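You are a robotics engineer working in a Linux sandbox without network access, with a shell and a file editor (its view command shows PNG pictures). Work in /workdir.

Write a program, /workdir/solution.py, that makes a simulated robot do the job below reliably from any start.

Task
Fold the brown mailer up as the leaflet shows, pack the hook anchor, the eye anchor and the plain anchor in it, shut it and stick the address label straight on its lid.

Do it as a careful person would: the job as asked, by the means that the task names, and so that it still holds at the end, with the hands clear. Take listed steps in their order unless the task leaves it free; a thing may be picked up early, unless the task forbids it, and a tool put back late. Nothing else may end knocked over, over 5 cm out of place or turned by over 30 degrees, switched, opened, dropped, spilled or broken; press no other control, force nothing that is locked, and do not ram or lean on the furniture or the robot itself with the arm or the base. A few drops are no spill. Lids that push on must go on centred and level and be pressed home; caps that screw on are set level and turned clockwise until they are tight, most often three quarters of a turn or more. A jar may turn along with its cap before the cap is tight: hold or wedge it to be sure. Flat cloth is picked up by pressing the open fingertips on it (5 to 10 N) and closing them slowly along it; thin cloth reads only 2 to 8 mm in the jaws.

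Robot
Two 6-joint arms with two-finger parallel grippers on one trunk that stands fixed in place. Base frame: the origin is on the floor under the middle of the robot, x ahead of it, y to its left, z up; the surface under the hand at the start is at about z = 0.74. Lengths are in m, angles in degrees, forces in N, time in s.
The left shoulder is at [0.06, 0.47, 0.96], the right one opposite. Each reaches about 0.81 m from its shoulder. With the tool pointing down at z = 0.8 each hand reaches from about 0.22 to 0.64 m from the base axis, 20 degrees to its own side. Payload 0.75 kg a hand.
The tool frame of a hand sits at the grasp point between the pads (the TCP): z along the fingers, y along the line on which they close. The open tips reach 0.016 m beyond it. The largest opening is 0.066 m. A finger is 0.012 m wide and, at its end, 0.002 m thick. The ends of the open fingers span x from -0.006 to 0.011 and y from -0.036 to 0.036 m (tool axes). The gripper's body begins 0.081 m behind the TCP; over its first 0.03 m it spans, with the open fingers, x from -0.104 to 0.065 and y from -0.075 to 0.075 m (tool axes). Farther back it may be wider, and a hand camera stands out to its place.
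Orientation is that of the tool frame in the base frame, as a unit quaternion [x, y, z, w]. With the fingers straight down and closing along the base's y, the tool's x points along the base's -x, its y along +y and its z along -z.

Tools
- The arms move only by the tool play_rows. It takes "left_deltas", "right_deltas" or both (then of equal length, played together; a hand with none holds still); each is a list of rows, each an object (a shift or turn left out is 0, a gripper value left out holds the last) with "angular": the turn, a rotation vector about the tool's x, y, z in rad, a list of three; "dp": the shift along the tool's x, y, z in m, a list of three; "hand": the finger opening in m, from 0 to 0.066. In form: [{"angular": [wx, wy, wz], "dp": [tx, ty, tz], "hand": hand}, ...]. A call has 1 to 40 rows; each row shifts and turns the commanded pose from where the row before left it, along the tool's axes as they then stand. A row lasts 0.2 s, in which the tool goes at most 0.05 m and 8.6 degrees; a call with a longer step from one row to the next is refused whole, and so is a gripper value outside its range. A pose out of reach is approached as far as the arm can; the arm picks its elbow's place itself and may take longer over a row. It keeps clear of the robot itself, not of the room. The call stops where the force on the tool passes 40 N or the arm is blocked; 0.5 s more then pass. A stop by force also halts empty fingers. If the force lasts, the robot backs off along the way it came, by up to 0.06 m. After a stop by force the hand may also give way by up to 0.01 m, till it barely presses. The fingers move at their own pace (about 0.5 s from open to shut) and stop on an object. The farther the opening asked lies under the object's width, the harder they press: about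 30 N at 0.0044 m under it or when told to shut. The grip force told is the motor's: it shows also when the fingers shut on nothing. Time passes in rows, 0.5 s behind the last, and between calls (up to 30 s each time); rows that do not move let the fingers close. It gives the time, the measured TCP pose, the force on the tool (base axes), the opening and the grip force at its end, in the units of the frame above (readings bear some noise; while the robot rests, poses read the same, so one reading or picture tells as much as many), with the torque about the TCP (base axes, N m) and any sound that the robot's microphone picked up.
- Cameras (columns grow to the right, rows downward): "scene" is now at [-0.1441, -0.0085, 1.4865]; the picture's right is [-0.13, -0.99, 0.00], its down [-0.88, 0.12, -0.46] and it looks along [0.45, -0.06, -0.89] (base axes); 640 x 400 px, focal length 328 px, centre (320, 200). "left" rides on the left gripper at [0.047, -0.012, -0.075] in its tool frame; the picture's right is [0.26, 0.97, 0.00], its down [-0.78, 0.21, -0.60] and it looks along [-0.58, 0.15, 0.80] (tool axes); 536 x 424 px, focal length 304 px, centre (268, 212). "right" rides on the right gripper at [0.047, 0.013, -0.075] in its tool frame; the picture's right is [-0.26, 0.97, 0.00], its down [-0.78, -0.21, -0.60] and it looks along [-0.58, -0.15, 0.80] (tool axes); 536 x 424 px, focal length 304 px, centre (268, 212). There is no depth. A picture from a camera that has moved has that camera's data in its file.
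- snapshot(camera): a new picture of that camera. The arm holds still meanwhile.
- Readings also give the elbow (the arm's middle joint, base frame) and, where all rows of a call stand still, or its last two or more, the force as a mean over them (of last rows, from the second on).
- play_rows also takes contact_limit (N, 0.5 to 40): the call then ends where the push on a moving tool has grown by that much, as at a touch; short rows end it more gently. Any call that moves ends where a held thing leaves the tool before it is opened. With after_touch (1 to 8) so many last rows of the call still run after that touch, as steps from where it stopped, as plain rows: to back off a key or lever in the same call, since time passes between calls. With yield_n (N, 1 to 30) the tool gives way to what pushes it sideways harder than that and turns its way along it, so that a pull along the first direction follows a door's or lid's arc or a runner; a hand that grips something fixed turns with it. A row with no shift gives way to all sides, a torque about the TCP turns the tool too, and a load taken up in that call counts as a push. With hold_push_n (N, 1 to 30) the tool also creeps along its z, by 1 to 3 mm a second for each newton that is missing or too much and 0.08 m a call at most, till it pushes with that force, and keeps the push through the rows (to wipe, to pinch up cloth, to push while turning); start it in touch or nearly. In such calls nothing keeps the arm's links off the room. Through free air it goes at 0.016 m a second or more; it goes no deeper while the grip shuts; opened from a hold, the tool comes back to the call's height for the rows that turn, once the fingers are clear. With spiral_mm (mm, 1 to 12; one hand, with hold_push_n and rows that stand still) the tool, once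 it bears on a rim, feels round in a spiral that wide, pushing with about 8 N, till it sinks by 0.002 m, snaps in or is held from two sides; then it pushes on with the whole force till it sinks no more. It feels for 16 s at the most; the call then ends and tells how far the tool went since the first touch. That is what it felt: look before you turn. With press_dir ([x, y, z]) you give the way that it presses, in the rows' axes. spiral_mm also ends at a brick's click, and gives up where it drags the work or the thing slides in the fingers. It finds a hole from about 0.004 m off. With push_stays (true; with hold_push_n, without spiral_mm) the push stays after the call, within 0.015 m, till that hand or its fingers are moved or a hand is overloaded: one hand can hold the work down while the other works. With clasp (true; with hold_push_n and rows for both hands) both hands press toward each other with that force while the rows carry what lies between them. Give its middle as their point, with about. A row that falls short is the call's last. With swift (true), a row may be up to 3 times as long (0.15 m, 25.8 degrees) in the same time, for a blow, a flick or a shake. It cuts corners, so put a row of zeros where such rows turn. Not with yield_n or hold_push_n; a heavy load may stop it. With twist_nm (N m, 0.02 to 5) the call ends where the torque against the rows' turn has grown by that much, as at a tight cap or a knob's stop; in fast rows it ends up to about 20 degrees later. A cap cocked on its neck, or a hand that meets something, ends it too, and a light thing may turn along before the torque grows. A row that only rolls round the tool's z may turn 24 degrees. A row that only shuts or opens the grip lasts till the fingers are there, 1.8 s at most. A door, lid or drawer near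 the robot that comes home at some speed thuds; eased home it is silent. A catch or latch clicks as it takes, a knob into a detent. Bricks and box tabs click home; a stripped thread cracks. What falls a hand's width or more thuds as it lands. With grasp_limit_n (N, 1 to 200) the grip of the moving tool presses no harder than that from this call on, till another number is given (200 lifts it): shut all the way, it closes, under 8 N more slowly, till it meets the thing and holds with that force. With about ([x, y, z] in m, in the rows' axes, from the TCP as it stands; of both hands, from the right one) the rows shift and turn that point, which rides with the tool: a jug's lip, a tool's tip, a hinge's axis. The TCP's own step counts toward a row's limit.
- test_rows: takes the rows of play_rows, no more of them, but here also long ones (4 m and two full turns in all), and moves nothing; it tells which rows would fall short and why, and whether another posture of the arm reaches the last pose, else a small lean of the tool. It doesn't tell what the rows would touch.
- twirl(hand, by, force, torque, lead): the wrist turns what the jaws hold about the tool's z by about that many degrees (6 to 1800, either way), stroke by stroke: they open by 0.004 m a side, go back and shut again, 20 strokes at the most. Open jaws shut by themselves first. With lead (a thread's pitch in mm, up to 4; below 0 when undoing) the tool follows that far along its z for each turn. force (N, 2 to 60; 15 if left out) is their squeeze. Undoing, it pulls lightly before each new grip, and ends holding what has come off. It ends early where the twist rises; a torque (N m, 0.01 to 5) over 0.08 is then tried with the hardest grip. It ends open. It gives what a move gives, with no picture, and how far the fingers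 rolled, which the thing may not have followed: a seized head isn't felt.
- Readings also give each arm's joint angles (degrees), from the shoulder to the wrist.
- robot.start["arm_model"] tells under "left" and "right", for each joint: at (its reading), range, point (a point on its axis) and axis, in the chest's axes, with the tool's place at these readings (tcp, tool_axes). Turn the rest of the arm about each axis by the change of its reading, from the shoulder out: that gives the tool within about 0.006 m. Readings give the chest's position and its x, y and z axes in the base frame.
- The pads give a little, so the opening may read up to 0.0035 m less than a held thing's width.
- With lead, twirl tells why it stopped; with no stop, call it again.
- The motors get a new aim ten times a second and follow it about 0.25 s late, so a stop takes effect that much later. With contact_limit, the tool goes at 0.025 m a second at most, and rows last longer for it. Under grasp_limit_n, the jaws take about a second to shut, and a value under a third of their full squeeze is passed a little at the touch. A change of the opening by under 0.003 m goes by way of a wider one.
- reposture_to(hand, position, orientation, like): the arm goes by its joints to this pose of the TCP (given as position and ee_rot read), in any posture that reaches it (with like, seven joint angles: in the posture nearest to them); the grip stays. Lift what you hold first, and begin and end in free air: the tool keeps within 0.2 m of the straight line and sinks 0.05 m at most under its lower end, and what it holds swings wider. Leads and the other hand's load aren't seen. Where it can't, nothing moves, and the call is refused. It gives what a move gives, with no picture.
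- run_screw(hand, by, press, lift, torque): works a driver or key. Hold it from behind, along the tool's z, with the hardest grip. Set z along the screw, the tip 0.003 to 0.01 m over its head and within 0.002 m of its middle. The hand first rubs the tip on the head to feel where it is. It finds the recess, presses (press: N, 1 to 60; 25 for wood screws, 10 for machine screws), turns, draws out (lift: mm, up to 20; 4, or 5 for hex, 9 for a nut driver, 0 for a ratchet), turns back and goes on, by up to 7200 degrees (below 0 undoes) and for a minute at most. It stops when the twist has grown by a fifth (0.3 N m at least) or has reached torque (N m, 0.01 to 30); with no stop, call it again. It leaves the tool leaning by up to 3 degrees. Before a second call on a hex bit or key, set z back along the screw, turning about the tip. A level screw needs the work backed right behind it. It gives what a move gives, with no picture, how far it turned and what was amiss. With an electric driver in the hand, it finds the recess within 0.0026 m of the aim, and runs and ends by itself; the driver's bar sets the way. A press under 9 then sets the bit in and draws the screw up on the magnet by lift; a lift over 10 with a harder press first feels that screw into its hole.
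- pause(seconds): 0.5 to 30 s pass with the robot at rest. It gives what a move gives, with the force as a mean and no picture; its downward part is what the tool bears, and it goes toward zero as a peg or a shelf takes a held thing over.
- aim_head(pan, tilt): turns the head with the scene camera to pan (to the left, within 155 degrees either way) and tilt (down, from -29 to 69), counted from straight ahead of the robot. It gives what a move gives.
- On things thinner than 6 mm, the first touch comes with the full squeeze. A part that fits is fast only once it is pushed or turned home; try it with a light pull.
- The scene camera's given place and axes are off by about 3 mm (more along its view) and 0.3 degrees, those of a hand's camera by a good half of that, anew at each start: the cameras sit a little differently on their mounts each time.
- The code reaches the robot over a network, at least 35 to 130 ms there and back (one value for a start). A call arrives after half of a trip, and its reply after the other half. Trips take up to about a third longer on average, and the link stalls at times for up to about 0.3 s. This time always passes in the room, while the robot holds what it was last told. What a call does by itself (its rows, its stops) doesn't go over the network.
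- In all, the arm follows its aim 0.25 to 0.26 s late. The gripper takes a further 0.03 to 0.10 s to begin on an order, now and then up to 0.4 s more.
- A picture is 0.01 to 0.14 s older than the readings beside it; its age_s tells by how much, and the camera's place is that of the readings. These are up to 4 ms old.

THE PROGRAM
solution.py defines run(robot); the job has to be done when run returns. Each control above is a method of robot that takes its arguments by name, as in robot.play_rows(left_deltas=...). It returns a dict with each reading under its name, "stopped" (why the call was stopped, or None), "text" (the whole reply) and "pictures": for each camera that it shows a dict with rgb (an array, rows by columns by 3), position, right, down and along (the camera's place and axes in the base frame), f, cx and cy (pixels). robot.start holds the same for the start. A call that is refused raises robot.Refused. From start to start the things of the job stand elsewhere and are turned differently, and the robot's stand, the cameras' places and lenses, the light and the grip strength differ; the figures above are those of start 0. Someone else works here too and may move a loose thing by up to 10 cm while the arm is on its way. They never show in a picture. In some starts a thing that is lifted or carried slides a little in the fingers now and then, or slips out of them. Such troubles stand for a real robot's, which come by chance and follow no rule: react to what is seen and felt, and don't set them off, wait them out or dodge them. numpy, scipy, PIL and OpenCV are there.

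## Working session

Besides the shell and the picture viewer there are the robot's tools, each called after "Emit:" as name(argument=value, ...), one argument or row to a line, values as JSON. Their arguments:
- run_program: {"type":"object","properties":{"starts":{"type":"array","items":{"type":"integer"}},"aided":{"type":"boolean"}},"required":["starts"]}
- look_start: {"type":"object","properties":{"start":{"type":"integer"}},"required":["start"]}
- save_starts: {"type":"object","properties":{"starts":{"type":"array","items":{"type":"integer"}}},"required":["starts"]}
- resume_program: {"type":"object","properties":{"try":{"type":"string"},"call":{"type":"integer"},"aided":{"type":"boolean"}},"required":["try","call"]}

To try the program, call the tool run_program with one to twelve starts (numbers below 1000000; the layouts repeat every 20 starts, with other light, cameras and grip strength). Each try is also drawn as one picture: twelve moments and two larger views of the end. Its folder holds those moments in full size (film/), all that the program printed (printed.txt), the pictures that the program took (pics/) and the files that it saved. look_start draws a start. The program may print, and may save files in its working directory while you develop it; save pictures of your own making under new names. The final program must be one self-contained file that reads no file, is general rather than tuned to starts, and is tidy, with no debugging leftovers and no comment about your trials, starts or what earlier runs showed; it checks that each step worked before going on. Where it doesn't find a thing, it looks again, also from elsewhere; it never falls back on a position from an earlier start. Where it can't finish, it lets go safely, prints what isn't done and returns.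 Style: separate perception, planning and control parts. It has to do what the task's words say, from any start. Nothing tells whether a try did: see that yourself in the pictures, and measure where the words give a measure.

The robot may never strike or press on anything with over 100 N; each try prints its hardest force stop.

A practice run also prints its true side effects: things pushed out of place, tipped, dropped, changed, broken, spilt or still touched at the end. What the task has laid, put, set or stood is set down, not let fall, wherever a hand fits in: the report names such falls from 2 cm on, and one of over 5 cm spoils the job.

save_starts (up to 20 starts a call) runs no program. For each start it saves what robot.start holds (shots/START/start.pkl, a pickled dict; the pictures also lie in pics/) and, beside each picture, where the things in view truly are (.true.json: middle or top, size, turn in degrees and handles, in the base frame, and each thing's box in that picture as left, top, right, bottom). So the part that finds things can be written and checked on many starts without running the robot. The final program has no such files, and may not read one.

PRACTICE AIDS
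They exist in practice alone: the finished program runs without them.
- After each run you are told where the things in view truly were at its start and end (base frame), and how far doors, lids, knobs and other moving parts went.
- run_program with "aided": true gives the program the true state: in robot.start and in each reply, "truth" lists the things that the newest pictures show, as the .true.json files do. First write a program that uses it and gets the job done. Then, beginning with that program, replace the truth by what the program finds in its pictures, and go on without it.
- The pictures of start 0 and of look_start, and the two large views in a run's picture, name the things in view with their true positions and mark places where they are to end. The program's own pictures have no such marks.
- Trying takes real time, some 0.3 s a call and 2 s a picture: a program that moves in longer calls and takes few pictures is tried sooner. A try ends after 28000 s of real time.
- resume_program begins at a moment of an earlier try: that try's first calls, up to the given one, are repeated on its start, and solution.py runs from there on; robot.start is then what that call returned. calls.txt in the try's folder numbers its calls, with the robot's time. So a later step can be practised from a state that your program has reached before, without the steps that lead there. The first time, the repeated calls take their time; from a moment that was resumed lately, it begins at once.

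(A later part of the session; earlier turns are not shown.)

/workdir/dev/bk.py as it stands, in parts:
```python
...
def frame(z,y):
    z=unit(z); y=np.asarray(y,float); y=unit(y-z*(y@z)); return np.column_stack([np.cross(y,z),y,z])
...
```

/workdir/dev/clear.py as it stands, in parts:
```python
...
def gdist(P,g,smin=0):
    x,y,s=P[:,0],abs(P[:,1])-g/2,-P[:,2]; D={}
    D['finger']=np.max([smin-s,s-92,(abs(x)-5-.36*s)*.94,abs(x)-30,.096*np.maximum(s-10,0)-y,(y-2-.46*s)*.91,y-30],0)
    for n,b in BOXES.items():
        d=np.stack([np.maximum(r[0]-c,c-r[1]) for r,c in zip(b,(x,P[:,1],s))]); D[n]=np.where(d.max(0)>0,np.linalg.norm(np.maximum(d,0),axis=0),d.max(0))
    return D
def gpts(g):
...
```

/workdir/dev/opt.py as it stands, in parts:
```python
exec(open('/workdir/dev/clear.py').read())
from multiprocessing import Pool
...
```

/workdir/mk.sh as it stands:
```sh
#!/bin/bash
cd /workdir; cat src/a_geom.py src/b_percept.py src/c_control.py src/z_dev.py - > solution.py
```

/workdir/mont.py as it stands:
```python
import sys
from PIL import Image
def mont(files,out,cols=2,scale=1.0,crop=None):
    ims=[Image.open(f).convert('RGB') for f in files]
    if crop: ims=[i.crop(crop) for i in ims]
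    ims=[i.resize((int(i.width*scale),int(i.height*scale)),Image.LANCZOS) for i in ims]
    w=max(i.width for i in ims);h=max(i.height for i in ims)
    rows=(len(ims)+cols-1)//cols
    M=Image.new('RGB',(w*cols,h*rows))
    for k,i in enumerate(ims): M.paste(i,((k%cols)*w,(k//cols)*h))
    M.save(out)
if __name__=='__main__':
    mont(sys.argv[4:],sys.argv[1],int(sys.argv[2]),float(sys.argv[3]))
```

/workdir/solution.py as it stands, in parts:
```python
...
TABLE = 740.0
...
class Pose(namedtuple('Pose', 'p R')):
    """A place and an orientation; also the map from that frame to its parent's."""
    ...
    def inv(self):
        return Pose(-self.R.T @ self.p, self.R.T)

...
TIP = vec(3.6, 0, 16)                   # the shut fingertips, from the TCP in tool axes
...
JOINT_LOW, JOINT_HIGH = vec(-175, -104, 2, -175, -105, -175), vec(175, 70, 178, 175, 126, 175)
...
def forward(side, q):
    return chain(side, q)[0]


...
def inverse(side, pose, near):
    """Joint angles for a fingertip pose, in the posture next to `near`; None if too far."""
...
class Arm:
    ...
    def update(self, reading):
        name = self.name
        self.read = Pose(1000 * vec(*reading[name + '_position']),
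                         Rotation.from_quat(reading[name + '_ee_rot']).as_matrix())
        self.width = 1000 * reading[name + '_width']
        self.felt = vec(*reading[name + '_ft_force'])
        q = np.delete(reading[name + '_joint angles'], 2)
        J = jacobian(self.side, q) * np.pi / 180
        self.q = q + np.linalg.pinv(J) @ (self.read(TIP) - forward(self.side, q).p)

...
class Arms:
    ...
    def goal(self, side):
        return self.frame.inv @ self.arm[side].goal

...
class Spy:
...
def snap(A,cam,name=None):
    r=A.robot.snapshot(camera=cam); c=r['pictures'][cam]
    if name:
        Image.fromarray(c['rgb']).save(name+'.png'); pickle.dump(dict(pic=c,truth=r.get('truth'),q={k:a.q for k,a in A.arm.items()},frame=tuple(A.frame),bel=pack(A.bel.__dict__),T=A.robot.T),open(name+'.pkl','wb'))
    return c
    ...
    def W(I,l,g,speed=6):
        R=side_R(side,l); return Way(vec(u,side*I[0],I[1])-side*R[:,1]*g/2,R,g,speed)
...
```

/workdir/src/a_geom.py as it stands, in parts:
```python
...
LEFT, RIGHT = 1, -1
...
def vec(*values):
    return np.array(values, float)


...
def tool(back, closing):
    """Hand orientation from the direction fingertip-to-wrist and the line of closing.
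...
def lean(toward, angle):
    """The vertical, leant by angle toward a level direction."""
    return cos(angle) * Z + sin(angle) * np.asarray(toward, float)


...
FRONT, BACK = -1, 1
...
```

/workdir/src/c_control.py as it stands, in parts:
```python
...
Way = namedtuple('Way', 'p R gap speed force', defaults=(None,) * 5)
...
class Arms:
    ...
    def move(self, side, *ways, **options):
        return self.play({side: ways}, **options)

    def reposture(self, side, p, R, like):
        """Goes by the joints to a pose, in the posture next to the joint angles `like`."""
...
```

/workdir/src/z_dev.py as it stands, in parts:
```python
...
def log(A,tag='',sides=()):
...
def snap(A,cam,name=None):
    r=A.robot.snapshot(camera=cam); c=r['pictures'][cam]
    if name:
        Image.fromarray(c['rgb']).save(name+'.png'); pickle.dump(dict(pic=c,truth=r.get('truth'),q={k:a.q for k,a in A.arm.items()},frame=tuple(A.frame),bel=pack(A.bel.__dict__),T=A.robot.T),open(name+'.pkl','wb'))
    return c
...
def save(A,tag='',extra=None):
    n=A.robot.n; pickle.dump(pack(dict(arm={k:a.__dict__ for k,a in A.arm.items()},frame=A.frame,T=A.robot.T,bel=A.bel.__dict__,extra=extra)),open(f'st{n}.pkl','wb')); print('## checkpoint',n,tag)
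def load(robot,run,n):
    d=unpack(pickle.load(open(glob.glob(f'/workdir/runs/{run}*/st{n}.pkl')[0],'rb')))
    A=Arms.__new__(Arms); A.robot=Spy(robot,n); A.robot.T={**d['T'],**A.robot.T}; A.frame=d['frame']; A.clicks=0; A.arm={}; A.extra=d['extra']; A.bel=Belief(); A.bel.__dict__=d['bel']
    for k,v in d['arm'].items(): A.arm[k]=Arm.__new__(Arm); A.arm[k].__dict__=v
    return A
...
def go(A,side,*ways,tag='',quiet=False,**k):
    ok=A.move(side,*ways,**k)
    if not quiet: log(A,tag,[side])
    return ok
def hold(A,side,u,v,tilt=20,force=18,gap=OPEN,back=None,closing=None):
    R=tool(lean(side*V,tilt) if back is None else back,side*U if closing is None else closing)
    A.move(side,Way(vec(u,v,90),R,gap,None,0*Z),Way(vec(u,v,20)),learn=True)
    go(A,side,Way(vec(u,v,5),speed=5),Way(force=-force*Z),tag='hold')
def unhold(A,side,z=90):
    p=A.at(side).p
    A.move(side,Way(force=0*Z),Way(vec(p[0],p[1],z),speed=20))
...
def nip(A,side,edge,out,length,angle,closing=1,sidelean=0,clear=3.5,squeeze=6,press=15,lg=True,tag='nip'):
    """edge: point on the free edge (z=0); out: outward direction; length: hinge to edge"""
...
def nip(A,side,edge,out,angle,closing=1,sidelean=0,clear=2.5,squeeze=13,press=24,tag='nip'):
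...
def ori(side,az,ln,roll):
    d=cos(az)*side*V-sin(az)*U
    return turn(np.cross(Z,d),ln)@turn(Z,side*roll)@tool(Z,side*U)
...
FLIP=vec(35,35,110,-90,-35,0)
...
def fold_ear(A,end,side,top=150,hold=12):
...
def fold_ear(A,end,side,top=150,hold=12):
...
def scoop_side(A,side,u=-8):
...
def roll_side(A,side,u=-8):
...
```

Emit:
resume_program(
  try="031_start18",
  call=76,
  aided=true,
)

```text
start 18: the program ran to its end; ended at 249 s after 43 calls; force stops 0; side effects: parcel right front ear is still touched; parcel left inner is still touched; picture: runs/033_start18/film.png
truly, at the start (base frame, m): brown mailer middle [0.323, -0.007, 0.741], turned -89.0 degrees; hook anchor middle [0.396, -0.319, 0.755], turned -90.0 degrees; brown mailer inside top [0.327, -0.006, 0.743], turned -89.0 degrees; eye anchor middle [0.461, -0.319, 0.755], turned -90.0 degrees; plain anchor middle [0.527, -0.3, 0.756], turned -90.0 degrees; address label middle [0.493, 0.302, 0.815], turned -59.0 degrees; brown mailer left outer wall middle [0.321, 0.121, 0.741], turned to -0.0 degrees (shut 90.0, open 0.0); brown mailer left wall top middle [0.321, 0.153, 0.741], turned to 0.0 degrees (shut 90.0, open 0.0); brown mailer left back ear middle [0.406, 0.114, 0.741], turned to 0.0 degrees (shut 90.0, open 0.0); brown mailer left inner wall middle [0.321, 0.185, 0.741], turned to 0.0 degrees (shut 90.0, open 0.0); brown mailer left front ear middle [0.237, 0.112, 0.741], turned to -0.0 degrees (shut 90.0, open 0.0); brown mailer back wall middle [0.408, -0.006, 0.741], turned to -0.0 degrees (shut 90.0, open 0.0); brown mailer front wall middle [0.237, -0.007, 0.741], turned to 0.0 degrees (shut 90.0, open 0.0); brown mailer left lid wing middle [0.492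, 0.104, 0.741], turned to 0.0 degrees (shut 90.0, open 0.0); brown mailer lid middle [0.492, -0.005, 0.741], turned to -0.0 degrees (shut 90.0, open 0.0); brown mailer right inner wall middle [0.325, -0.198, 0.741], turned to 0.0 degrees (shut 90.0, open 0.0)
truly, at the end (base frame, m): brown mailer middle [0.342, 0.026, 0.742], turned -90.0 degrees; hook anchor middle [0.396, -0.319, 0.755], turned -90.0 degrees; brown mailer inside top [0.346, 0.026, 0.744], turned -90.0 degrees; eye anchor middle [0.461, -0.319, 0.755], turned -90.0 degrees; address label middle [0.493, 0.302, 0.815], turned -59.0 degrees; brown mailer right front ear middle [0.308, -0.069, 0.772], turned to 89.2 degrees (shut 90.0, open 0.0); brown mailer left inner wall middle [0.341, 0.218, 0.741], turned to 1.2 degrees (shut 90.0, open 0.0); brown mailer right outer wall middle [0.343, -0.1, 0.749], turned to 15.5 degrees (shut 90.0, open 0.0); brown mailer left wall top middle [0.341, 0.186, 0.742], turned to 0.5 degrees (shut 90.0, open 0.0); brown mailer right back ear middle [0.385, -0.071, 0.776], turned to 85.5 degrees (shut 90.0, open 0.0); brown mailer right wall top middle [0.343, -0.131, 0.757], turned to 1.0 degrees (shut 90.0, open 0.0); brown mailer left outer wall middle [0.342, 0.154, 0.742], turned to -2.3 degrees (shut 90.0, open 0.0); brown mailer right inner wall middle [0.343, -0.159, 0.773], turned to 13.8 degrees (shut 90.0, open 0.0); brown mailer left front ear middle [0.276, 0.145, 0.77], turned to -13.1 degrees (shut 90.0, open 0.0); brown mailer front wall middle [0.282, 0.026, 0.771], turned to 82.7 degrees (shut 90.0, open 0.0); brown mailer left back ear middle [0.41, 0.146, 0.769], turned to -6.1 degrees (shut 90.0, open 0.0)
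truly, parts that move: brown mailer left outer wall turns from 90 (shut) to 0 (open) degrees: -0 at the start, -2.3 to 7.7 on the way, -2.3 at the end; brown mailer left wall top turns from 90 (shut) to 0 (open) degrees: 0 at the start, -0.2 to 6.1 on the way, 0.5 at the end; brown mailer left back ear turns from 90 (shut) to 0 (open) degrees: 0 at the start, -7.9 to 0 on the way, -6.1 at the end; brown mailer left inner wall turns from 90 (shut) to 0 (open) degrees: 0 at the start, 0 to 5.3 on the way, 1.2 at the end; brown mailer left front ear turns from 90 (shut) to 0 (open) degrees: -0 at the start, -13.2 to -0 on the way, -13.1 at the end; brown mailer back wall turns from 90 (shut) to 0 (open) degrees: -0 at the start, -0 to 70.3 on the way, 70.3 at the end; brown mailer front wall turns from 90 (shut) to 0 (open) degrees: 0 at the start, 0 to 86.4 on the way, 82.7 at the end; brown mailer left lid wing turns from 90 (shut) to 0 (open) degrees: 0 at the start, 0 to 0.2 on the way, 0.2 at the end
3 rfe=150 lbe=-8 rbe=86 Ri~12 box(1,-2,1 y0 t0)
97 free r(-21,-161,54) e(0,-3,-2) F(5,4,-6) w0.0 | F~83 B~68 lfe=-13 rfe=90 lbe=-8 rbe=86 Ri=12 box(1,-2,1 y0 t0)
## checkpoint 97 ears
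99 look r 0.67 105 tipshift [-1.   5.   0.2] box-true [-1.3 -2.6  1. ] 0.1
100 low r(-6,-199,22) e(2,2,0) F(-5,-2,5) w65.9 | F~83 B~68 lfe=-13 rfe=90 lbe=-8 rbe=86 Ri=12 box(1,3,1 y-0 t0)
101 in r(-9,-175,45) e(-1,-0,-1) F(-0,-2,-6) w65.8 | F~83 B~68 lfe=-13 rfe=90 lbe=-8 rbe=86 Lo=2 Ro=5 Rt=3 Ri=17 box(1,3,4 y-0 t2)
102 45 r(-10,-148,91) e(-2,-1,-2) F(0,-1,-6) w65.8 | F~82 B~68 lfe=-13 rfe=90 lbe=-8 rbe=86 Lo=4 Ro=8 Lt=3 Rt=6 Li=3 Ri=22 box(1,5,23 y-0 t10)
103 75 r(-6,-106,117) e(2,-6,-4) F(-7,-10,2) w66.0 | F~82 B~69 lfe=-13 rfe=90 lbe=-7 rbe=86 Lo=7 Ro=15 Lt=6 Rt=4 Li=5 Ri=15 box(1,9,44 y-0 t18)
104 90 r(-8,-81,121) e(0,-9,-4) F(-7,-15,2) w66.0 | F~82 B~70 lfe=-13 rfe=90 lbe=-6 rbe=86 Lo=8 Ro=35 Lt=6 Rt=-5 Li=5 Ri=5 box(2,10,44 y-0 t19)
106 free r(-10,-172,106) e(-2,-0,-2) F(5,6,-4) w65.4 | F~83 B~70 lfe=-13 rfe=90 lbe=-6 rbe=86 Ro=16 Ri=14 box(2,3,1 y-0 t0)
## checkpoint 107 scooped
108 ready r(-12,-229,47) e(-3,-0,-2) F(-4,-4,4) w52.5 | F~83 B~70 lfe=-13 rfe=90 lbe=-6 rbe=86 Ro=16 Ri=14 box(2,3,1 y-0 t0)
109 up r(-9,-124,91) e(-0,1,-0) F(-7,-7,2) w52.5 | F~83 B~70 lfe=-13 rfe=90 lbe=-6 rbe=86 Ro=16 Ri=14 box(2,3,1 y-0 t0)
110 ((68, 88), 25, 52) r(-7,-91,77) e(2,1,-0) F(-6,-7,2) w52.5 | F~83 B~70 lfe=-13 rfe=90 lbe=-6 rbe=86 Ro=16 Ri=14 box(2,3,1 y-0 t0)
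111 ((58, 76), 25, 52) r(-9,-80,66) e(-0,1,1) F(-5,-7,2) w52.5 | F=83 B~70 lfe=-13 rfe=90 lbe~-6 rbe=86 Ro=16 Ri=14 box(2,3,1 y-0 t0)
112 ((52, 62), 25, 53) r(-9,-74,51) e(0,2,0) F(-5,-7,3) w52.5 | F=83 B=70 lfe=-13 rfe=90 lbe~-6 rbe=86 Ro=16 Ri=14 box(2,3,1 y-0 t0)
113 ((54, 45), 21, 49) r(-9,-76,35) e(0,1,-1) F(-6,-8,2) w49.5 | F=83 B=70 lfe=-13 rfe=90 lbe~-6 rbe=86 Ro=16 Ri=14 box(2,3,1 y-0 t0)
114 ((62, 31), 15, 40) r(-9,-81,25) e(-0,1,-1) F(-6,-9,3) w39.6 | F=83 B=70 lfe=-13 rfe=90 lbe~-6 rbe=86 Ro=16 Ri=14 box(2,3,1 y-0 t0)
115 ((76, 22), 8, 25) r(-9,-88,19) e(-1,0,-1) F(-6,-9,3) w25.2 | F=83 B=70 lfe=-13 rfe=90 lbe~-6 rbe=86 Ro=16 Ri=14 box(2,3,1 y-0 t0)
116 ((90, 20), 3, 10) r(-9,-95,18) e(-1,0,-2) F(-6,-9,2) w9.1 | F=83 B~70 lfe=-13 rfe=90 lbe=-6 rbe=86 Ro=16 Ri=14 box(2,3,1 y-0 t0)
117 shut r(-9,-95,18) e(-1,-0,-2) F(-6,-8,2) w1.9 | F=83 B~70 lfe=-13 rfe=89 lbe=-6 rbe=86 Lo=-2 Ro=16 Ri=14 box(2,3,1 y-0 t1)
119  | F=83 B~70 lfe=-13 rfe=89 lbe=-6 rbe=86 Lo=-2 Ro=16 Ri=14 box(2,3,1 y-0 t1)
## checkpoint 119 rolled
```

```bash
cd /workdir; head -16 runs/033_start18/printed.txt | cut -c1-200
```

```text
80 look r 0.63 84 tipshift [ 3.9  6.2 -1.1] box-true [-1.7 -3.1  0.5] 0.3
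81 over r(-6,-189,8) e(-0,-1,-1) F(1,1,4) w65.8 | F~87 B~84 lfe=-13 lbe=-8 box(2,3,1 y-0 t0)
83 nip tips [  -6.2 -204.9   38.9] [  -5.3 -157.     4.5] w 59.0 F [ -3. -14.  22.]
83  | F~87 B~84 lfe=-13 lbe=-8 Rt=9 Ri=32 box(2,3,1 y-0 t0)
84 free r(-7,-185,82) e(-1,-0,-1) F(6,9,-4) w66.1 | F~87 B~84 lfe=-13 lbe=-8 Ri=12 box(2,3,1 y-0 t0)
87 look r 0.60 51 tipshift [ 2.2 -1.2 -0.2] box-true [-3.8 -1.4  0.4] 0.1
89 ear r(31,-58,14) e(-0,1,-2) F(-4,-7,5) w0.0 | F=86 B=69 lfe=-13 lbe=-8 rbe=143 Ri~12 box(4,1,2 y-0 t1)
91 free r(24,-158,55) e(2,-0,-1) F(6,4,-6) w0.0 | F~87 B~68 lfe=-13 lbe=-8 rbe=86 Ri=12 box(4,1,2 y-0 t0)
93 look r 0.50 48 tipshift [-2.2 -4.4 -0.6] box-true [-1.1  2.1  1. ] -0.2
95 ear r(-27,-62,15) e(3,-3,-1) F(-2,-7,4) w0.0 | F=83 B=68 lfe=-13 rfe=150 lbe=-8 rbe=86 Ri~12 box(1,-2,1 y0 t0)
97 free r(-21,-161,54) e(0,-3,-2) F(5,4,-6) w0.0 | F~83 B~68 lfe=-13 rfe=90 lbe=-8 rbe=86 Ri=12 box(1,-2,1 y0 t0)
## checkpoint 97 ears
99 look r 0.67 105 tipshift [-1.   5.   0.2] box-true [-1.3 -2.6  1. ] 0.1
100 low r(-6,-199,22) e(2,2,0) F(-5,-2,5) w65.9 | F~83 B~68 lfe=-13 rfe=90 lbe=-8 rbe=86 Ri=12 box(1,3,1 y-0 t0)
101 in r(-9,-175,45) e(-1,-0,-1) F(-0,-2,-6) w65.8 | F~83 B~68 lfe=-13 rfe=90 lbe=-8 rbe=86 Lo=2 Ro=5 Rt=3 Ri=17 box(1,3,4 y-0 t2)
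102 45 r(-10,-148,91) e(-2,-1,-2) F(0,-1,-6) w65.8 | F~82 B~68 lfe=-13 rfe=90 lbe=-8 rbe=86 Lo=4 Ro=8 Lt=3 Rt=6 Li=3 Ri=22 box(1,5,23 y-0 t10)
```

View /workdir/runs/033_start18/film.png

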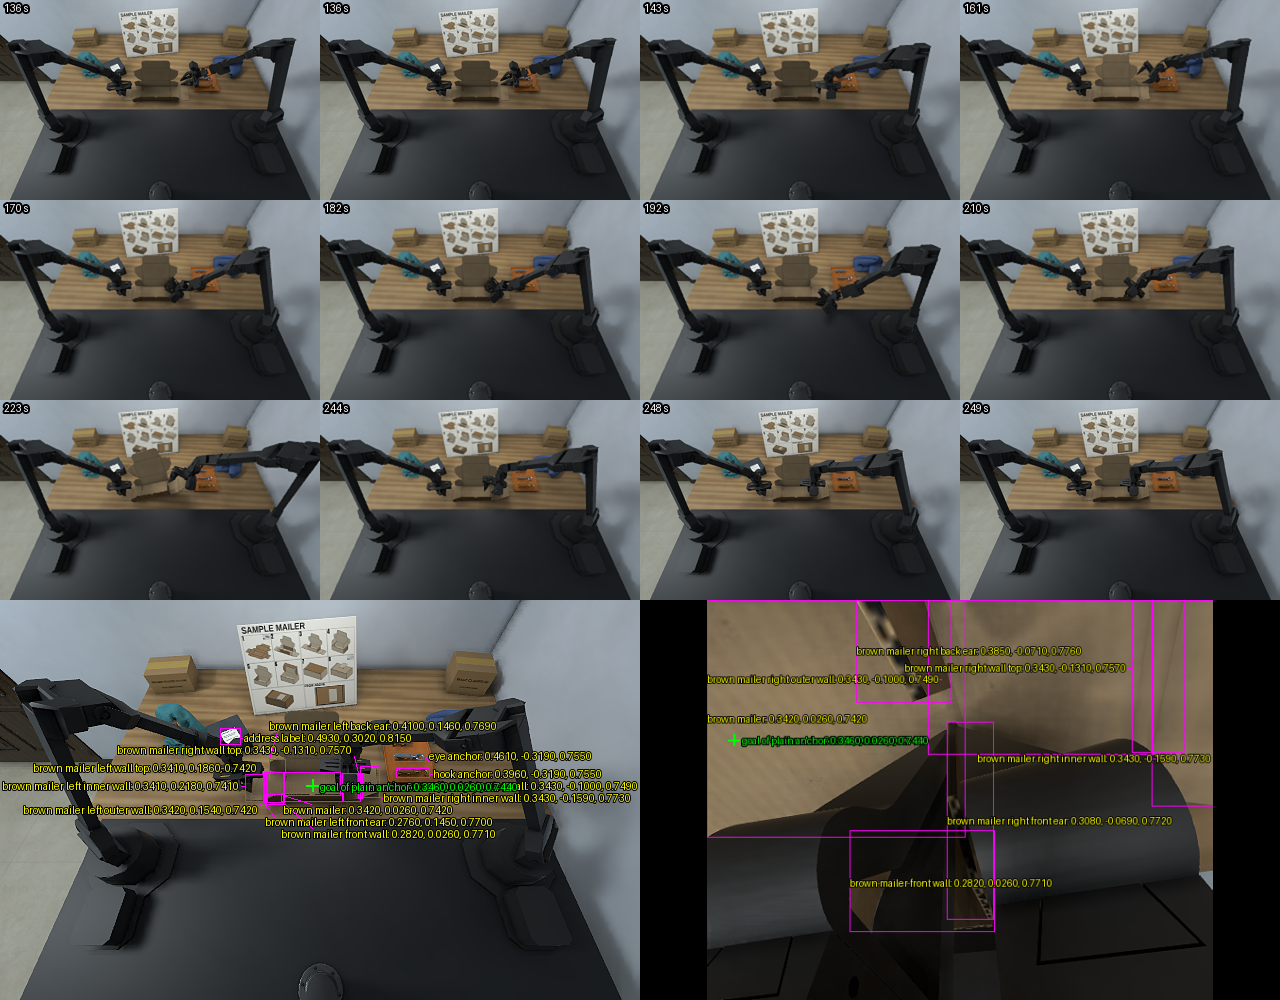

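```bash
cd /workdir; cat >> src/z_dev.py <<'E'
def erect(A,end,side):
    R=ori(side,0,45,-60)
    if end==BACK:
        go(A,side,Way(vec(60,side*185,110),R),Way(vec(135,side*175,115)),Way(vec(125,side*118,110)),Way(vec(56,side*118,112),speed=8),Way(),tag='erect')
        go(A,side,Way(vec(90,side*125,112),speed=12),Way(vec(90,side*185,120)),tag='free')
    else:
        go(A,side,Way(vec(-50,side*150,75),R),Way(vec(-85,side*125,65)),Way(vec(-85,side*86,40)),Way(vec(-62,side*86,40),speed=4),Way(),tag='erect')
        go(A,side,Way(vec(-78,side*90,42),speed=8),Way(vec(-70,side*150,85)),tag='free')
E
./mk.sh <<'E'
def run(robot):
    A=load(robot,'031',76)
    side=RIGHT
    unhold(A,LEFT,110)
    A.reposture(LEFT,vec(-8,120,110),tool(lean(V,15),-V),vec(50,30,100,0,45,-130))
    hold(A,LEFT,-8,32,gap=0,back=lean(V,30),closing=-V)
    A.move(side,Way(vec(20,-200,110)))
    A.reposture(side,vec(-6,-186,90),tool(Z,-V),vec(50,30,100,0,45,-130))
    nip(A,side,vec(-6,-218.5,0),-V,38,closing=1)
    A.reposture(side,vec(60,-200,110),ori(side,0,45,-60),FLIP)
    fold_ear(A,BACK,side); erect(A,BACK,side)
    A.move(side,Way(vec(0,-190,90)))
    fold_ear(A,FRONT,side); erect(A,FRONT,side); save(A,'ears')
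    A.move(side,Way(vec(-8,-190,90)))
    scoop_side(A,side); snap(A,'scene','scooped'); save(A,'scooped')
    roll_side(A,side); snap(A,'scene','rolled'); snap(A,'right','rolled_r'); log(A); save(A,'rolled')
E
sed -i 's/^    o+=. | .+. .\.join(f"{v}{/    o+=" | "+" ".join(f"{v}{/' src/z_dev.py; grep -n 'o+=' src/z_dev.py | head
```

```text
35:        o+=f" {HAND[side][0]}({p[0]:.0f},{p[1]:.0f},{p[2]:.0f}) e({e[0]:.0f},{e[1]:.0f},{e[2]:.0f}) F({F[0]:.0f},{F[1]:.0f},{F[2]:.0f}) w{A.arm[side].width:.1f}"
37:    o+=" | "+" ".join(f"{v}{'=' if 'brown mailer '+k in s.seen else '~'}{d[KEY[v]]:.0f}" for k,v in SH.items() if abs(d.get(KEY[v],0))>1.5)
39:        t=s.T['brown mailer']; c=A.frame.inv(1000*vec(*t['centre'])); o+=f" box({c[0]:.0f},{c[1]:.0f},{c[2]:.0f} y{wrap(t['yaw']+90-A.frame.yaw):.0f} t{t['tilt']})"
```

Emit:
resume_program(
  try="031_start18",
  call=76,
  aided=true,
)

```text
start 18: the program crashed; ended at 142 s after 2 calls; force stops 0; side effects: none; picture: runs/034_start18/film.png
truly, at the start (base frame, m): brown mailer middle [0.323, -0.007, 0.741], turned -89.0 degrees; hook anchor middle [0.396, -0.319, 0.755], turned -90.0 degrees; brown mailer inside top [0.327, -0.006, 0.743], turned -89.0 degrees; eye anchor middle [0.461, -0.319, 0.755], turned -90.0 degrees; plain anchor middle [0.527, -0.3, 0.756], turned -90.0 degrees; address label middle [0.493, 0.302, 0.815], turned -59.0 degrees; brown mailer left outer wall middle [0.321, 0.121, 0.741], turned to -0.0 degrees (shut 90.0, open 0.0); brown mailer left wall top middle [0.321, 0.153, 0.741], turned to 0.0 degrees (shut 90.0, open 0.0); brown mailer left back ear middle [0.406, 0.114, 0.741], turned to 0.0 degrees (shut 90.0, open 0.0); brown mailer left inner wall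 middle [0.321, 0.185, 0.741], turned to 0.0 degrees (shut 90.0, open 0.0); brown mailer left front ear middle [0.237, 0.112, 0.741], turned to -0.0 degrees (shut 90.0, open 0.0); brown mailer back wall middle [0.408, -0.006, 0.741], turned to -0.0 degrees (shut 90.0, open 0.0); brown mailer front wall middle [0.237, -0.007, 0.741], turned to 0.0 degrees (shut 90.0, open 0.0); brown mailer left lid wing middle [0.492, 0.104, 0.741], turned to 0.0 degrees (shut 90.0, open 0.0); brown mailer lid middle [0.492, -0.005, 0.741], turned to -0.0 degrees (shut 90.0, open 0.0); brown mailer right inner wall middle [0.325, -0.198, 0.741], turned to 0.0 degrees (shut 90.0, open 0.0)
truly, at the end (base frame, m): brown mailer middle [0.341, 0.025, 0.741], turned -90.0 degrees; hook anchor middle [0.396, -0.319, 0.755], turned -90.0 degrees; brown mailer inside top [0.345, 0.025, 0.743], turned -90.0 degrees; eye anchor middle [0.461, -0.319, 0.755], turned -90.0 degrees; address label middle [0.493, 0.302, 0.815], turned -59.0 degrees; brown mailer right back ear middle [0.4, -0.095, 0.769], turned to 0.1 degrees (shut 90.0, open 0.0); brown mailer right wall top middle [0.34, -0.135, 0.742], turned to 0.2 degrees (shut 90.0, open 0.0); brown mailer right inner wall middle [0.34, -0.167, 0.742], turned to -0.0 degrees (shut 90.0, open 0.0); brown mailer right lid wing middle [0.41, -0.084, 0.855], turned to 0.2 degrees (shut 90.0, open 0.0); brown mailer right outer wall middle [0.34, -0.103, 0.742], turned to 0.0 degrees (shut 90.0, open 0.0); brown mailer left lid wing middle [0.41, 0.133, 0.855], turned to 0.2 degrees (shut 90.0, open 0.0); brown mailer left front ear middle [0.277, 0.144, 0.769], turned to -13.2 degrees (shut 90.0, open 0.0); brown mailer left outer wall middle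 [0.341, 0.152, 0.742], turned to 0.0 degrees (shut 90.0, open 0.0); brown mailer left wall top middle [0.341, 0.184, 0.742], turned to -0.0 degrees (shut 90.0, open 0.0); brown mailer left back ear middle [0.404, 0.144, 0.769], turned to -7.9 degrees (shut 90.0, open 0.0); brown mailer right front ear middle [0.282, -0.095, 0.769], turned to 0.6 degrees (shut 90.0, open 0.0)
truly, parts that move: brown mailer left outer wall turns from 90 (shut) to 0 (open) degrees: -0 at the start, -0.1 to -0 on the way, 0 at the end; brown mailer left wall top turns from 90 (shut) to 0 (open) degrees: 0 at the start, 0 to 0 on the way, -0 at the end; brown mailer left back ear turns from 90 (shut) to 0 (open) degrees: 0 at the start, -7.9 to 0 on the way, -7.9 at the end; brown mailer left inner wall turns from 90 (shut) to 0 (open) degrees: 0 at the start, 0 to 0.1 on the way, 0 at the end; brown mailer left front ear turns from 90 (shut) to 0 (open) degrees: -0 at the start, -13.2 to -0 on the way, -13.2 at the end; brown mailer back wall turns from 90 (shut) to 0 (open) degrees: -0 at the start, -0 to -0 on the way, -0 at the end; brown mailer front wall turns from 90 (shut) to 0 (open) degrees: 0 at the start, 0 to 0 on the way, 0 at the end; brown mailer left lid wing turns from 90 (shut) to 0 (open) degrees: 0 at the start, 0 to 0.2 on the way, 0.2 at the end
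Traceback (most recent call last):
  File "solution.py", line 967, in run
    hold(A,LEFT,-8,32,gap=0,back=lean(V,30),closing=-V)
    ~~~~^^^^^^^^^^^^^^^^^^^^^^^^^^^^^^^^^^^^^^^^^^^^^^^
  File "solution.py", line 792, in hold
    A.move(side,Way(vec(u,v,90),R,gap,None,0*Z),Way(vec(u,v,20)),learn=True)
    ~~~~~~^^^^^^^^^^^^^^^^^^^^^^^^^^^^^^^^^^^^^^^^^^^^^^^^^^^^^^^^^^^^^^^^^^
  File "solution.py", line 681, in move
    return self.play({side: ways}, **options)
           ~~~~~~~~~^^^^^^^^^^^^^^^^^^^^^^^^^
  File "solution.py", line 667, in play
    rows[side] += [row((k + 1) / count) for k in range(count)]
                   ~~~^^^^^^^^^^^^^^^^^
  File "solution.py", line 654, in row
    return arm.row_to(goal, gap0 + share * (gap - gap0),
           ~~~~~~~~~~^^^^^^^^^^^^^^^^^^^^^^^^^^^^^^^^^^^
  File "solution.py", line 591, in row_to
    raise Failed(f'a pose is out of the {self.name} arm\'s reach')
<run_path>.Failed: a pose is out of the left arm's reach
```

```bash
cd /workdir; cat > dev/dry.py <<'E'
# dry run of solution.py with a robot that follows its commands exactly
import sys,io,contextlib
exec(open('/workdir/dev/clear.py').read())
G=dict(); exec(compile(open('/workdir/solution.py').read(),'solution.py','exec'),G)
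class Fake:
    class Refused(Exception): pass
    def __init__(s): s.start={}; s.t=0; s.A=None; s.worst={}
    def reply(s):
        r={'stopped':None,'text':'','pictures':{}}
        for sd,a in s.A.arm.items():
            q=s.q.get(sd); q=a.q_goal if q is None else q
            T=forward(sd,q)@Pose(-TIP,np.eye(3))
            r.update({a.name+'_position':T.p/1000,a.name+'_ee_rot':Rotation.from_matrix(T.R).as_quat(),a.name+'_width':max(a.gap,0)/1000,a.name+'_ft_force':[0,0,0],a.name+'_joint angles':np.insert(q,2,0),a.name+'_grip_force':0})
        s.q={}; return r
    q={}
    def play_rows(s,**k): s.t+=0.7+0.2*len(k.get('left_deltas') or k.get('right_deltas')); return s.reply()
    def pause(s,seconds): s.t+=seconds; return s.reply()
    def reposture_to(s,hand,like,**k): s.t+=4; s.q={1 if hand=='left' else -1:np.delete(like,2)}; return s.reply()
    def snapshot(s,camera): return s.reply()
    def aim_head(s,**k): return s.reply()
F=Fake(); load0=G['load']
def load(robot,*a): F.A=load0(robot,*a); return F.A
G['load']=load
for n in ('look','snap','rebox','log','tips','save'): G[n]=lambda *a,**k:None
row0=G['Arm'].row_to; seen={}
def row_to(self,goal,gap,force):
    import traceback
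    where=' '.join(f'{f.name}:{f.lineno}' for f in traceback.extract_stack() if f.filename=='solution.py' and f.name not in('go','move','play','row'))
    q=inverse(self.side,goal,self.q_goal)
    if q is None or (q<JOINT_LOW).any() or (q>JOINT_HIGH).any(): print('REACH',where,F.A.frame.inv(goal.p),q)
    r=row0(self,goal,gap,force)
    P=gpts(gap); W=goal(P); far=P[:,2]<-30; o=F.A.arm[-self.side]
    m=dict(table=W[far,2].min()-TABLE,plate=np.maximum(W[:,0]-180,W[:,2]-830).min(),tray=np.max([W[:,1]+230,W[:,2]-np.where(W[:,1]<-255,775,757),240-W[:,0]],0).min(),feeder=np.max([190-W[:,1],W[:,2]-817,345-W[:,0]],0).min(),
       other=min(d.min() for d in gdist(goal.inv(o.goal(gpts(o.gap))),gap).values())-5,joint=min((q-JOINT_LOW).min(),(JOINT_HIGH-q).min()),q5=abs(q[4]))
    for k,v in m.items():
        if v<8 and v<seen.get((where,k),(99,))[0]: seen[where,k]=(v,F.A.frame.inv(goal.p).round(),q.round())
    return r
G['Arm'].row_to=row_to
try: G['run'](F)
finally:
    for (w,k),v in seen.items(): print(k,round(v[0]),w,v[1],v[2] if k in('joint','q5') else '')
    print('time',round(F.t))
E
python3 dev/dry.py 2>&1 | tail -20
```

```text
    ~~~~^^^^^^^^^^^^^^^^^^^^^^^^^^^^^^^^^^^^^^^^^^^^^^^
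  File "solution.py", line 792, in hold
    A.move(side,Way(vec(u,v,90),R,gap,None,0*Z),Way(vec(u,v,20)),learn=True)
    ~~~~~~^^^^^^^^^^^^^^^^^^^^^^^^^^^^^^^^^^^^^^^^^^^^^^^^^^^^^^^^^^^^^^^^^^
  File "solution.py", line 681, in move
    return self.play({side: ways}, **options)
           ~~~~~~~~~^^^^^^^^^^^^^^^^^^^^^^^^^
  File "solution.py", line 667, in play
    rows[side] += [row((k + 1) / count) for k in range(count)]
                   ~~~^^^^^^^^^^^^^^^^^
  File "solution.py", line 654, in row
    return arm.row_to(goal, gap0 + share * (gap - gap0),
           ~~~~~~~~~~^^^^^^^^^^^^^^^^^^^^^^^^^^^^^^^^^^^
                      force0 + share * (force - force0))
                      ^^^^^^^^^^^^^^^^^^^^^^^^^^^^^^^^^^
  File "/workdir/dev/dry.py", line 31, in row_to
    r=row0(self,goal,gap,force)
  File "solution.py", line 591, in row_to
    raise Failed(f'a pose is out of the {self.name} arm\'s reach')
Failed: a pose is out of the left arm's reach
```

```bash
cd /workdir; python3 dev/dry.py 2>/dev/null | head
```

```text
REACH run:967 hold:792 [-8. 32. 20.] [  48.6   32.8  108.1   52.2   24.2 -176.1]
feeder -7 run:965 unhold:796 [-14. 197.   5.] 
joint 8 run:967 hold:792 [-8. 32. 55.] [  49.   28.  108.   44.   28. -167.]
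time 6
```

```bash
cd /workdir; sed -n '/^def run/,$p' solution.py | sed 's/hold(A,LEFT,-8,32,gap=0,back=lean(V,30)/hold(A,LEFT,-8,35,gap=0,back=lean(V,24)/' > /tmp/r.py; ./mk.sh < /tmp/r.py; python3 dev/dry.py 2>&1 | tail
```

```text
feeder -7 run:965 unhold:796 [-14. 197.   5.] 
plate 0 run:974 fold_ear:927 [ -93. -159.   41.] 
plate -2 run:974 fold_ear:929 [ -93. -129.   16.] 
plate 0 run:974 fold_ear:930 [ -88. -133.   16.] 
tray 3 run:976 scoop_side:940 [  -8. -200.   22.] 
tray 5 run:976 scoop_side:942 [  -8. -196.   22.] 
joint 3 run:977 roll_side:952 [ -8. -95.  20.] [  53.   41.   83. -172.  -57.   48.]
joint 3 run:977 roll_side:953 [ -8. -95.  20.] [  53.   41.   83. -172.  -57.   48.]
time 127
```

Emit:
resume_program(
  try="031_start18",
  call=76,
  aided=true,
)

```text
start 18: the program ran to its end; ended at 270 s after 53 calls; force stops 0; side effects: parcel is still touched; parcel right side is still touched; parcel right inner is still touched; picture: runs/035_start18/film.png
truly, at the start (base frame, m): brown mailer middle [0.323, -0.007, 0.741], turned -89.0 degrees; hook anchor middle [0.396, -0.319, 0.755], turned -90.0 degrees; brown mailer inside top [0.327, -0.006, 0.743], turned -89.0 degrees; eye anchor middle [0.461, -0.319, 0.755], turned -90.0 degrees; plain anchor middle [0.527, -0.3, 0.756], turned -90.0 degrees; address label middle [0.493, 0.302, 0.815], turned -59.0 degrees; brown mailer left outer wall middle [0.321, 0.121, 0.741], turned to -0.0 degrees (shut 90.0, open 0.0); brown mailer left wall top middle [0.321, 0.153, 0.741], turned to 0.0 degrees (shut 90.0, open 0.0); brown mailer left back ear middle [0.406, 0.114, 0.741], turned to 0.0 degrees (shut 90.0, open 0.0); brown mailer left inner wall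 middle [0.321, 0.185, 0.741], turned to 0.0 degrees (shut 90.0, open 0.0); brown mailer left front ear middle [0.237, 0.112, 0.741], turned to -0.0 degrees (shut 90.0, open 0.0); brown mailer back wall middle [0.408, -0.006, 0.741], turned to -0.0 degrees (shut 90.0, open 0.0); brown mailer front wall middle [0.237, -0.007, 0.741], turned to 0.0 degrees (shut 90.0, open 0.0); brown mailer left lid wing middle [0.492, 0.104, 0.741], turned to 0.0 degrees (shut 90.0, open 0.0); brown mailer lid middle [0.492, -0.005, 0.741], turned to -0.0 degrees (shut 90.0, open 0.0); brown mailer right inner wall middle [0.325, -0.198, 0.741], turned to 0.0 degrees (shut 90.0, open 0.0)
truly, at the end (base frame, m): brown mailer middle [0.343, 0.028, 0.744], turned -90.0 degrees; hook anchor middle [0.396, -0.319, 0.755], turned -90.0 degrees; brown mailer inside top [0.347, 0.028, 0.745], turned -90.0 degrees; eye anchor middle [0.461, -0.319, 0.755], turned -90.0 degrees; plain anchor middle [0.527, -0.3, 0.756], turned -90.0 degrees; address label middle [0.493, 0.302, 0.815], turned -59.0 degrees; brown mailer right inner wall middle [0.343, -0.063, 0.777], turned to 108.4 degrees (shut 90.0, open 0.0); brown mailer right outer wall middle [0.343, -0.07, 0.774], turned to 89.9 degrees (shut 90.0, open 0.0); brown mailer right wall top middle [0.343, -0.066, 0.804], turned to 71.8 degrees (shut 90.0, open 0.0); brown mailer front wall middle [0.285, 0.029, 0.773], turned to 86.7 degrees (shut 90.0, open 0.0); brown mailer left outer wall middle [0.343, 0.156, 0.743], turned to 0.9 degrees (shut 90.0, open 0.0); brown mailer back wall middle [0.402, 0.029, 0.773], turned to 85.8 degrees (shut 90.0, open 0.0); brown mailer left back ear middle [0.405, 0.148, 0.77], turned to -7.8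 degrees (shut 90.0, open 0.0); brown mailer left wall top middle [0.343, 0.188, 0.743], turned to 0.0 degrees (shut 90.0, open 0.0); brown mailer lid middle [0.407, 0.03, 0.856], turned to 0.7 degrees (shut 90.0, open 0.0); brown mailer left lid wing middle [0.407, 0.138, 0.856], turned to -0.4 degrees (shut 90.0, open 0.0)
truly, parts that move: brown mailer left outer wall turns from 90 (shut) to 0 (open) degrees: -0 at the start, -0.1 to 1.8 on the way, 0.9 at the end; brown mailer left wall top turns from 90 (shut) to 0 (open) degrees: 0 at the start, -0.1 to 0 on the way, 0 at the end; brown mailer left back ear turns from 90 (shut) to 0 (open) degrees: 0 at the start, -7.9 to 0 on the way, -7.8 at the end; brown mailer left inner wall turns from 90 (shut) to 0 (open) degrees: 0 at the start, 0 to 0.1 on the way, 0 at the end; brown mailer left front ear turns from 90 (shut) to 0 (open) degrees: -0 at the start, -13.2 to -0 on the way, -13.1 at the end; brown mailer back wall turns from 90 (shut) to 0 (open) degrees: -0 at the start, -0 to 92.2 on the way, 85.8 at the end; brown mailer front wall turns from 90 (shut) to 0 (open) degrees: 0 at the start, 0 to 92.4 on the way, 86.7 at the end; brown mailer left lid wing turns from 90 (shut) to 0 (open) degrees: 0 at the start, -0.4 to 0.2 on the way, -0.4 at the end
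 lfe=-13 rfe=89 lbe=-8 rbe~89 Ri=15 box(3,1,1 y-0 t0)
## checkpoint 106 ears
109 look r 0.69 61 tipshift [-2.8  0.9  0. ] box-true [-2.5 -2.2  0.3] 0.7
110 low r(-5,-200,23) e(3,1,1) F(-5,-3,5) w66.1 | F=87 B=84 lfe=-13 rfe=89 lbe=-8 rbe=89 Ri=15 box(2,2,1 y-1 t0)
111 in r(-9,-175,47) e(-1,0,1) F(-0,-1,-7) w66.1 | F=87 B=84 lfe=-13 rfe=89 lbe=-8 rbe=89 Ro=8 Rt=4 Ri=20 box(2,2,1 y-1 t0)
112 45 r(-9,-149,92) e(-1,-3,-2) F(1,-1,-7) w66.1 | F=87 B=84 lfe=-13 rfe=89 lbe=-8 rbe=89 Ro=29 Rt=8 Ri=26 box(2,2,1 y-1 t0)
113 75 r(-8,-102,120) e(-0,-2,-2) F(-5,-8,0) w66.1 | F=87 B=84 lfe=-13 rfe=89 lbe=-8 rbe~89 Ro=58 Rt=10 Ri=29 box(2,2,1 y-1 t0)
114 90 r(-10,-74,125) e(-2,-2,-1) F(-4,-8,1) w66.1 | F=87 B=84 lfe=-13 rfe=89 lbe=-8 rbe~89 Ro=74 Rt=8 Ri=27 box(2,2,1 y-1 t0)
116 free r(-10,-172,107) e(-2,-0,-1) F(5,5,-3) w66.1 | F=87 B=84 lfe=-13 rfe=89 lbe=-8 rbe~89 Ro=40 Ri=17 box(2,2,1 y-1 t0)
## checkpoint 117 scooped
118 ready r(-12,-228,48) e(-2,0,-1) F(-4,-5,3) w52.1 | F=87 B=84 lfe=-13 rfe~89 lbe=-8 rbe~89 Ro=40 Ri=17 box(2,2,1 y-1 t0)
119 up r(-9,-125,90) e(0,-0,-1) F(-6,-8,2) w52.2 | F=87 B=84 lfe=-13 rfe=89 lbe=-8 rbe=89 Ro=81 Rt=4 Ri=21 box(2,2,1 y-1 t0)
120 ((68, 88), 25, 52) r(-7,-94,76) e(2,-2,-1) F(-6,-10,4) w51.9 | F=87 B=84 lfe=-13 rfe=90 lbe=-8 rbe=90 Ro=90 Rt=19 Ri=36 box(2,2,1 y-1 t0)
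121 ((58, 76), 25, 52) r(-7,-82,66) e(3,-1,1) F(-6,-9,4) w52.2 | F=87 B=84 lfe=-13 rfe=90 lbe=-8 rbe=90 Ro=90 Rt=38 Ri=36 box(2,2,1 y-1 t0)
122 ((52, 62), 25, 53) r(-6,-77,52) e(3,-1,1) F(-4,-8,5) w52.0 | F=87 B=84 lfe=-13 rfe=90 lbe=-8 rbe=90 Ro=90 Rt=57 Ri=36 box(2,2,1 y-1 t0)
123 ((54, 45), 21, 49) r(-7,-78,37) e(2,-1,0) F(-5,-7,4) w52.0 | F=87 B=84 lfe=-13 rfe=90 lbe=-8 rbe=90 Ro=90 Rt=79 Ri=34 box(2,2,1 y-1 t0)
124 ((62, 31), 15, 40) r(-7,-81,29) e(2,0,3) F(-5,-8,5) w38.1 | F=87 B=84 lfe=-13 rfe=91 lbe=-8 rbe=90 Ro=90 Rt=92 Ri=42 box(2,3,1 y-1 t0)
  !! 125 stopped in row 2 (right hand): the held thing left the tool; the commanded pose is now the measured one []
125 ((76, 22), 8, 25) r(-7,-86,22) e(0,0,0) F(6,8,-1) w27.7 | F=87 B=86 lfe=-13 rfe=90 lbe=-8 rbe=90 Ro=90 Rt=96 Ri=58 box(2,3,1 y-1 t0)
126 ((90, 20), 3, 10) r(-5,-91,29) e(3,4,10) F(-7,-8,2) w16.6 | F=87 B=86 lfe=-13 rfe=89 lbe=-8 rbe=89 Lo=2 Ro=89 Rt=80 Ri=88 box(3,3,5 y-1 t2)
127 shut r(-5,-92,28) e(4,3,9) F(-3,-5,1) w8.6 | F=87 B=86 lfe=-13 rfe=90 lbe=-8 rbe=90 Ro=90 Rt=72 Ri=108 box(5,5,4 y-1 t1)
129  | F=87 B=86 lfe~-13 rfe~90 lbe=-8 rbe~90 Ro=90 Rt=72 Ri=108 box(5,5,4 y-1 t1)
## checkpoint 129 rolled
```

```bash
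cd /workdir/runs/035_start18; sed -n 1,24p printed.txt | cut -c1-170; tail -8 calls.txt | cut -c1-300; python3 ../../mont.py ../../v/a.png 2 1.2 rolled.png rolled_r.png
```

```text
80 hold l(-6,36,4) e(2,1,-1) F(0,-2,16) w0.2 | F=86 B=84 lfe=-13 lbe=-8 box(1,-5,1 y-1 t0)
84 look r 0.67 70 tipshift [ 2.7  7.6 -1. ] box-true [-2.2 -2.2  0.4] 0.6
85 over r(-7,-190,9) e(-1,-1,-1) F(0,3,3) w65.4 | F=86 B=84 lfe=-13 lbe=-8 box(2,3,1 y-1 t0)
87 nip tips [  -6.7 -204.7   38.4] [  -5.7 -156.7    4.3] w 58.9 F [ -2. -13.  24.]
87  | F=86 B=84 lfe=-13 lbe=-8 Rt=7 Ri=35 box(2,3,1 y-1 t0)
88 free r(-8,-185,80) e(-2,-0,-4) F(6,9,-3) w65.9 | F=86 B=84 lfe=-13 lbe=-8 Ri=15 box(2,3,1 y-1 t0)
91 look r 0.62 52 tipshift [ 2.4 -1.5 -0.4] box-true [-3.3 -1.4  0.3] 0.2
93 ear r(32,-57,17) e(1,2,1) F(-4,-7,5) w0.0 | F=86 B=78 lfe=-13 lbe=-8 rbe=148 Ri~15 box(3,1,1 y-0 t0)
95 free r(23,-158,56) e(1,0,0) F(4,4,-6) w0.0 | F=86 B=77 lfe=-13 lbe=-8 rbe=89 Ri=15 box(3,1,1 y-0 t0)
96 erect r(60,-122,110) e(4,-4,-2) F(11,5,-5) w0.0 | F=86 B=92 lfe=-13 lbe=-8 rbe=89 Ri~15 rw=13 box(3,1,1 y-0 t0)
97 free r(89,-188,119) e(-1,-3,-1) F(8,4,-4) w0.0 | F=86 B=84 lfe=-13 lbe=-8 rbe~89 Ri=15 box(3,1,1 y-0 t0)
100 look r 0.43 23 tipshift [0. 0. 0.] box-true [-3.3 -1.4  0.3] 0.2
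102 ear r(-25,-62,15) e(4,-2,-1) F(-3,-7,4) w0.0 | F=82 B=84 lfe=-13 rfe=148 lbe=-8 rbe=89 Ri=15 box(3,1,1 y-0 t0)
104 free r(-21,-159,54) e(1,-2,-2) F(6,4,-6) w0.0 | F=82 B=84 lfe=-13 rfe=89 lbe=-8 rbe=89 Ri=15 box(3,1,1 y-0 t0)
105 erect r(-63,-86,40) e(-1,-0,0) F(-7,-6,5) w0.0 | F=92 B=84 lfe=-13 rfe=89 lbe=-8 rbe=89 Ri=15 box(3,1,1 y-0 t0)
106 free r(-70,-151,85) e(0,-1,-0) F(4,5,-5) w0.0 | F=87 B=84 lfe=-13 rfe=89 lbe=-8 rbe~89 Ri=15 box(3,1,1 y-0 t0)
## checkpoint 106 ears
109 look r 0.69 61 tipshift [-2.8  0.9  0. ] box-true [-2.5 -2.2  0.3] 0.7
110 low r(-5,-200,23) e(3,1,1) F(-5,-3,5) w66.1 | F=87 B=84 lfe=-13 rfe=89 lbe=-8 rbe=89 Ri=15 box(2,2,1 y-1 t0)
111 in r(-9,-175,47) e(-1,0,1) F(-0,-1,-7) w66.1 | F=87 B=84 lfe=-13 rfe=89 lbe=-8 rbe=89 Ro=8 Rt=4 Ri=20 box(2,2,1 y-1 t0)
112 45 r(-9,-149,92) e(-1,-3,-2) F(1,-1,-7) w66.1 | F=87 B=84 lfe=-13 rfe=89 lbe=-8 rbe=89 Ro=29 Rt=8 Ri=26 box(2,2,1 y-1 t0)
113 75 r(-8,-102,120) e(-0,-2,-2) F(-5,-8,0) w66.1 | F=87 B=84 lfe=-13 rfe=89 lbe=-8 rbe~89 Ro=58 Rt=10 Ri=29 box(2,2,1 y-1 t0)
114 90 r(-10,-74,125) e(-2,-2,-1) F(-4,-8,1) w66.1 | F=87 B=84 lfe=-13 rfe=89 lbe=-8 rbe~89 Ro=74 Rt=8 Ri=27 box(2,2,1 y-1 t0)
116 free r(-10,-172,107) e(-2,-0,-1) F(5,5,-3) w66.1 | F=87 B=84 lfe=-13 rfe=89 lbe=-8 rbe~89 Ro=40 Ri=17 box(2,2,1 y-1 t0)
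122 262.7 s play_rows
123 264.5 s play_rows
124 265.6 s play_rows
125 266.9 s play_rows
126 268.0 s play_rows
127 269.6 s play_rows
128 269.8 s snapshot
129 270.1 s snapshot
```

View /workdir/v/a.png

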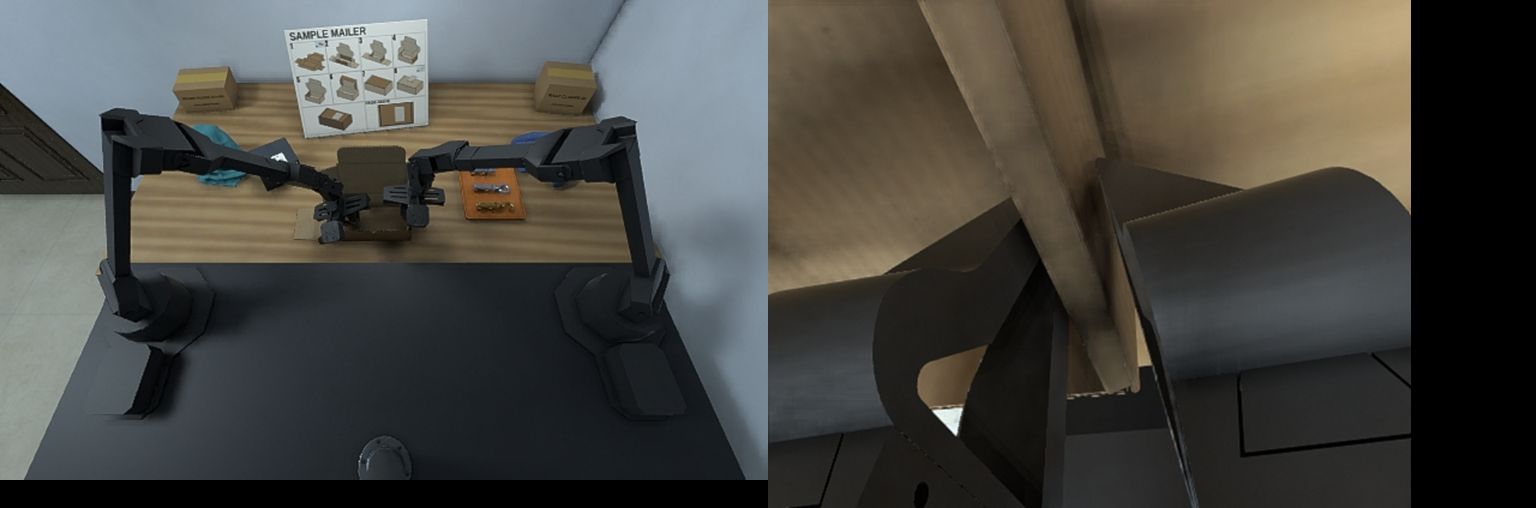

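```bash
cd /workdir; ./mk.sh <<'E'
def run(robot):
    A=load(robot,'035',129)
    side=RIGHT
    go(A,side,Way(),Way(),tag='still'); print(A.robot.last['text'][:1500])
    for z in (16,13,10,7):
        go(A,side,Way(vec(-8,-95,z),speed=2),Way(),tag=f'down {z}')
    go(A,side,Way(gap=14),Way(),Way(),tag='open14')
    go(A,side,Way(gap=24),Way(),Way(),tag='open24')
    snap(A,'right','opened')
E
```

```text
(no output)
```

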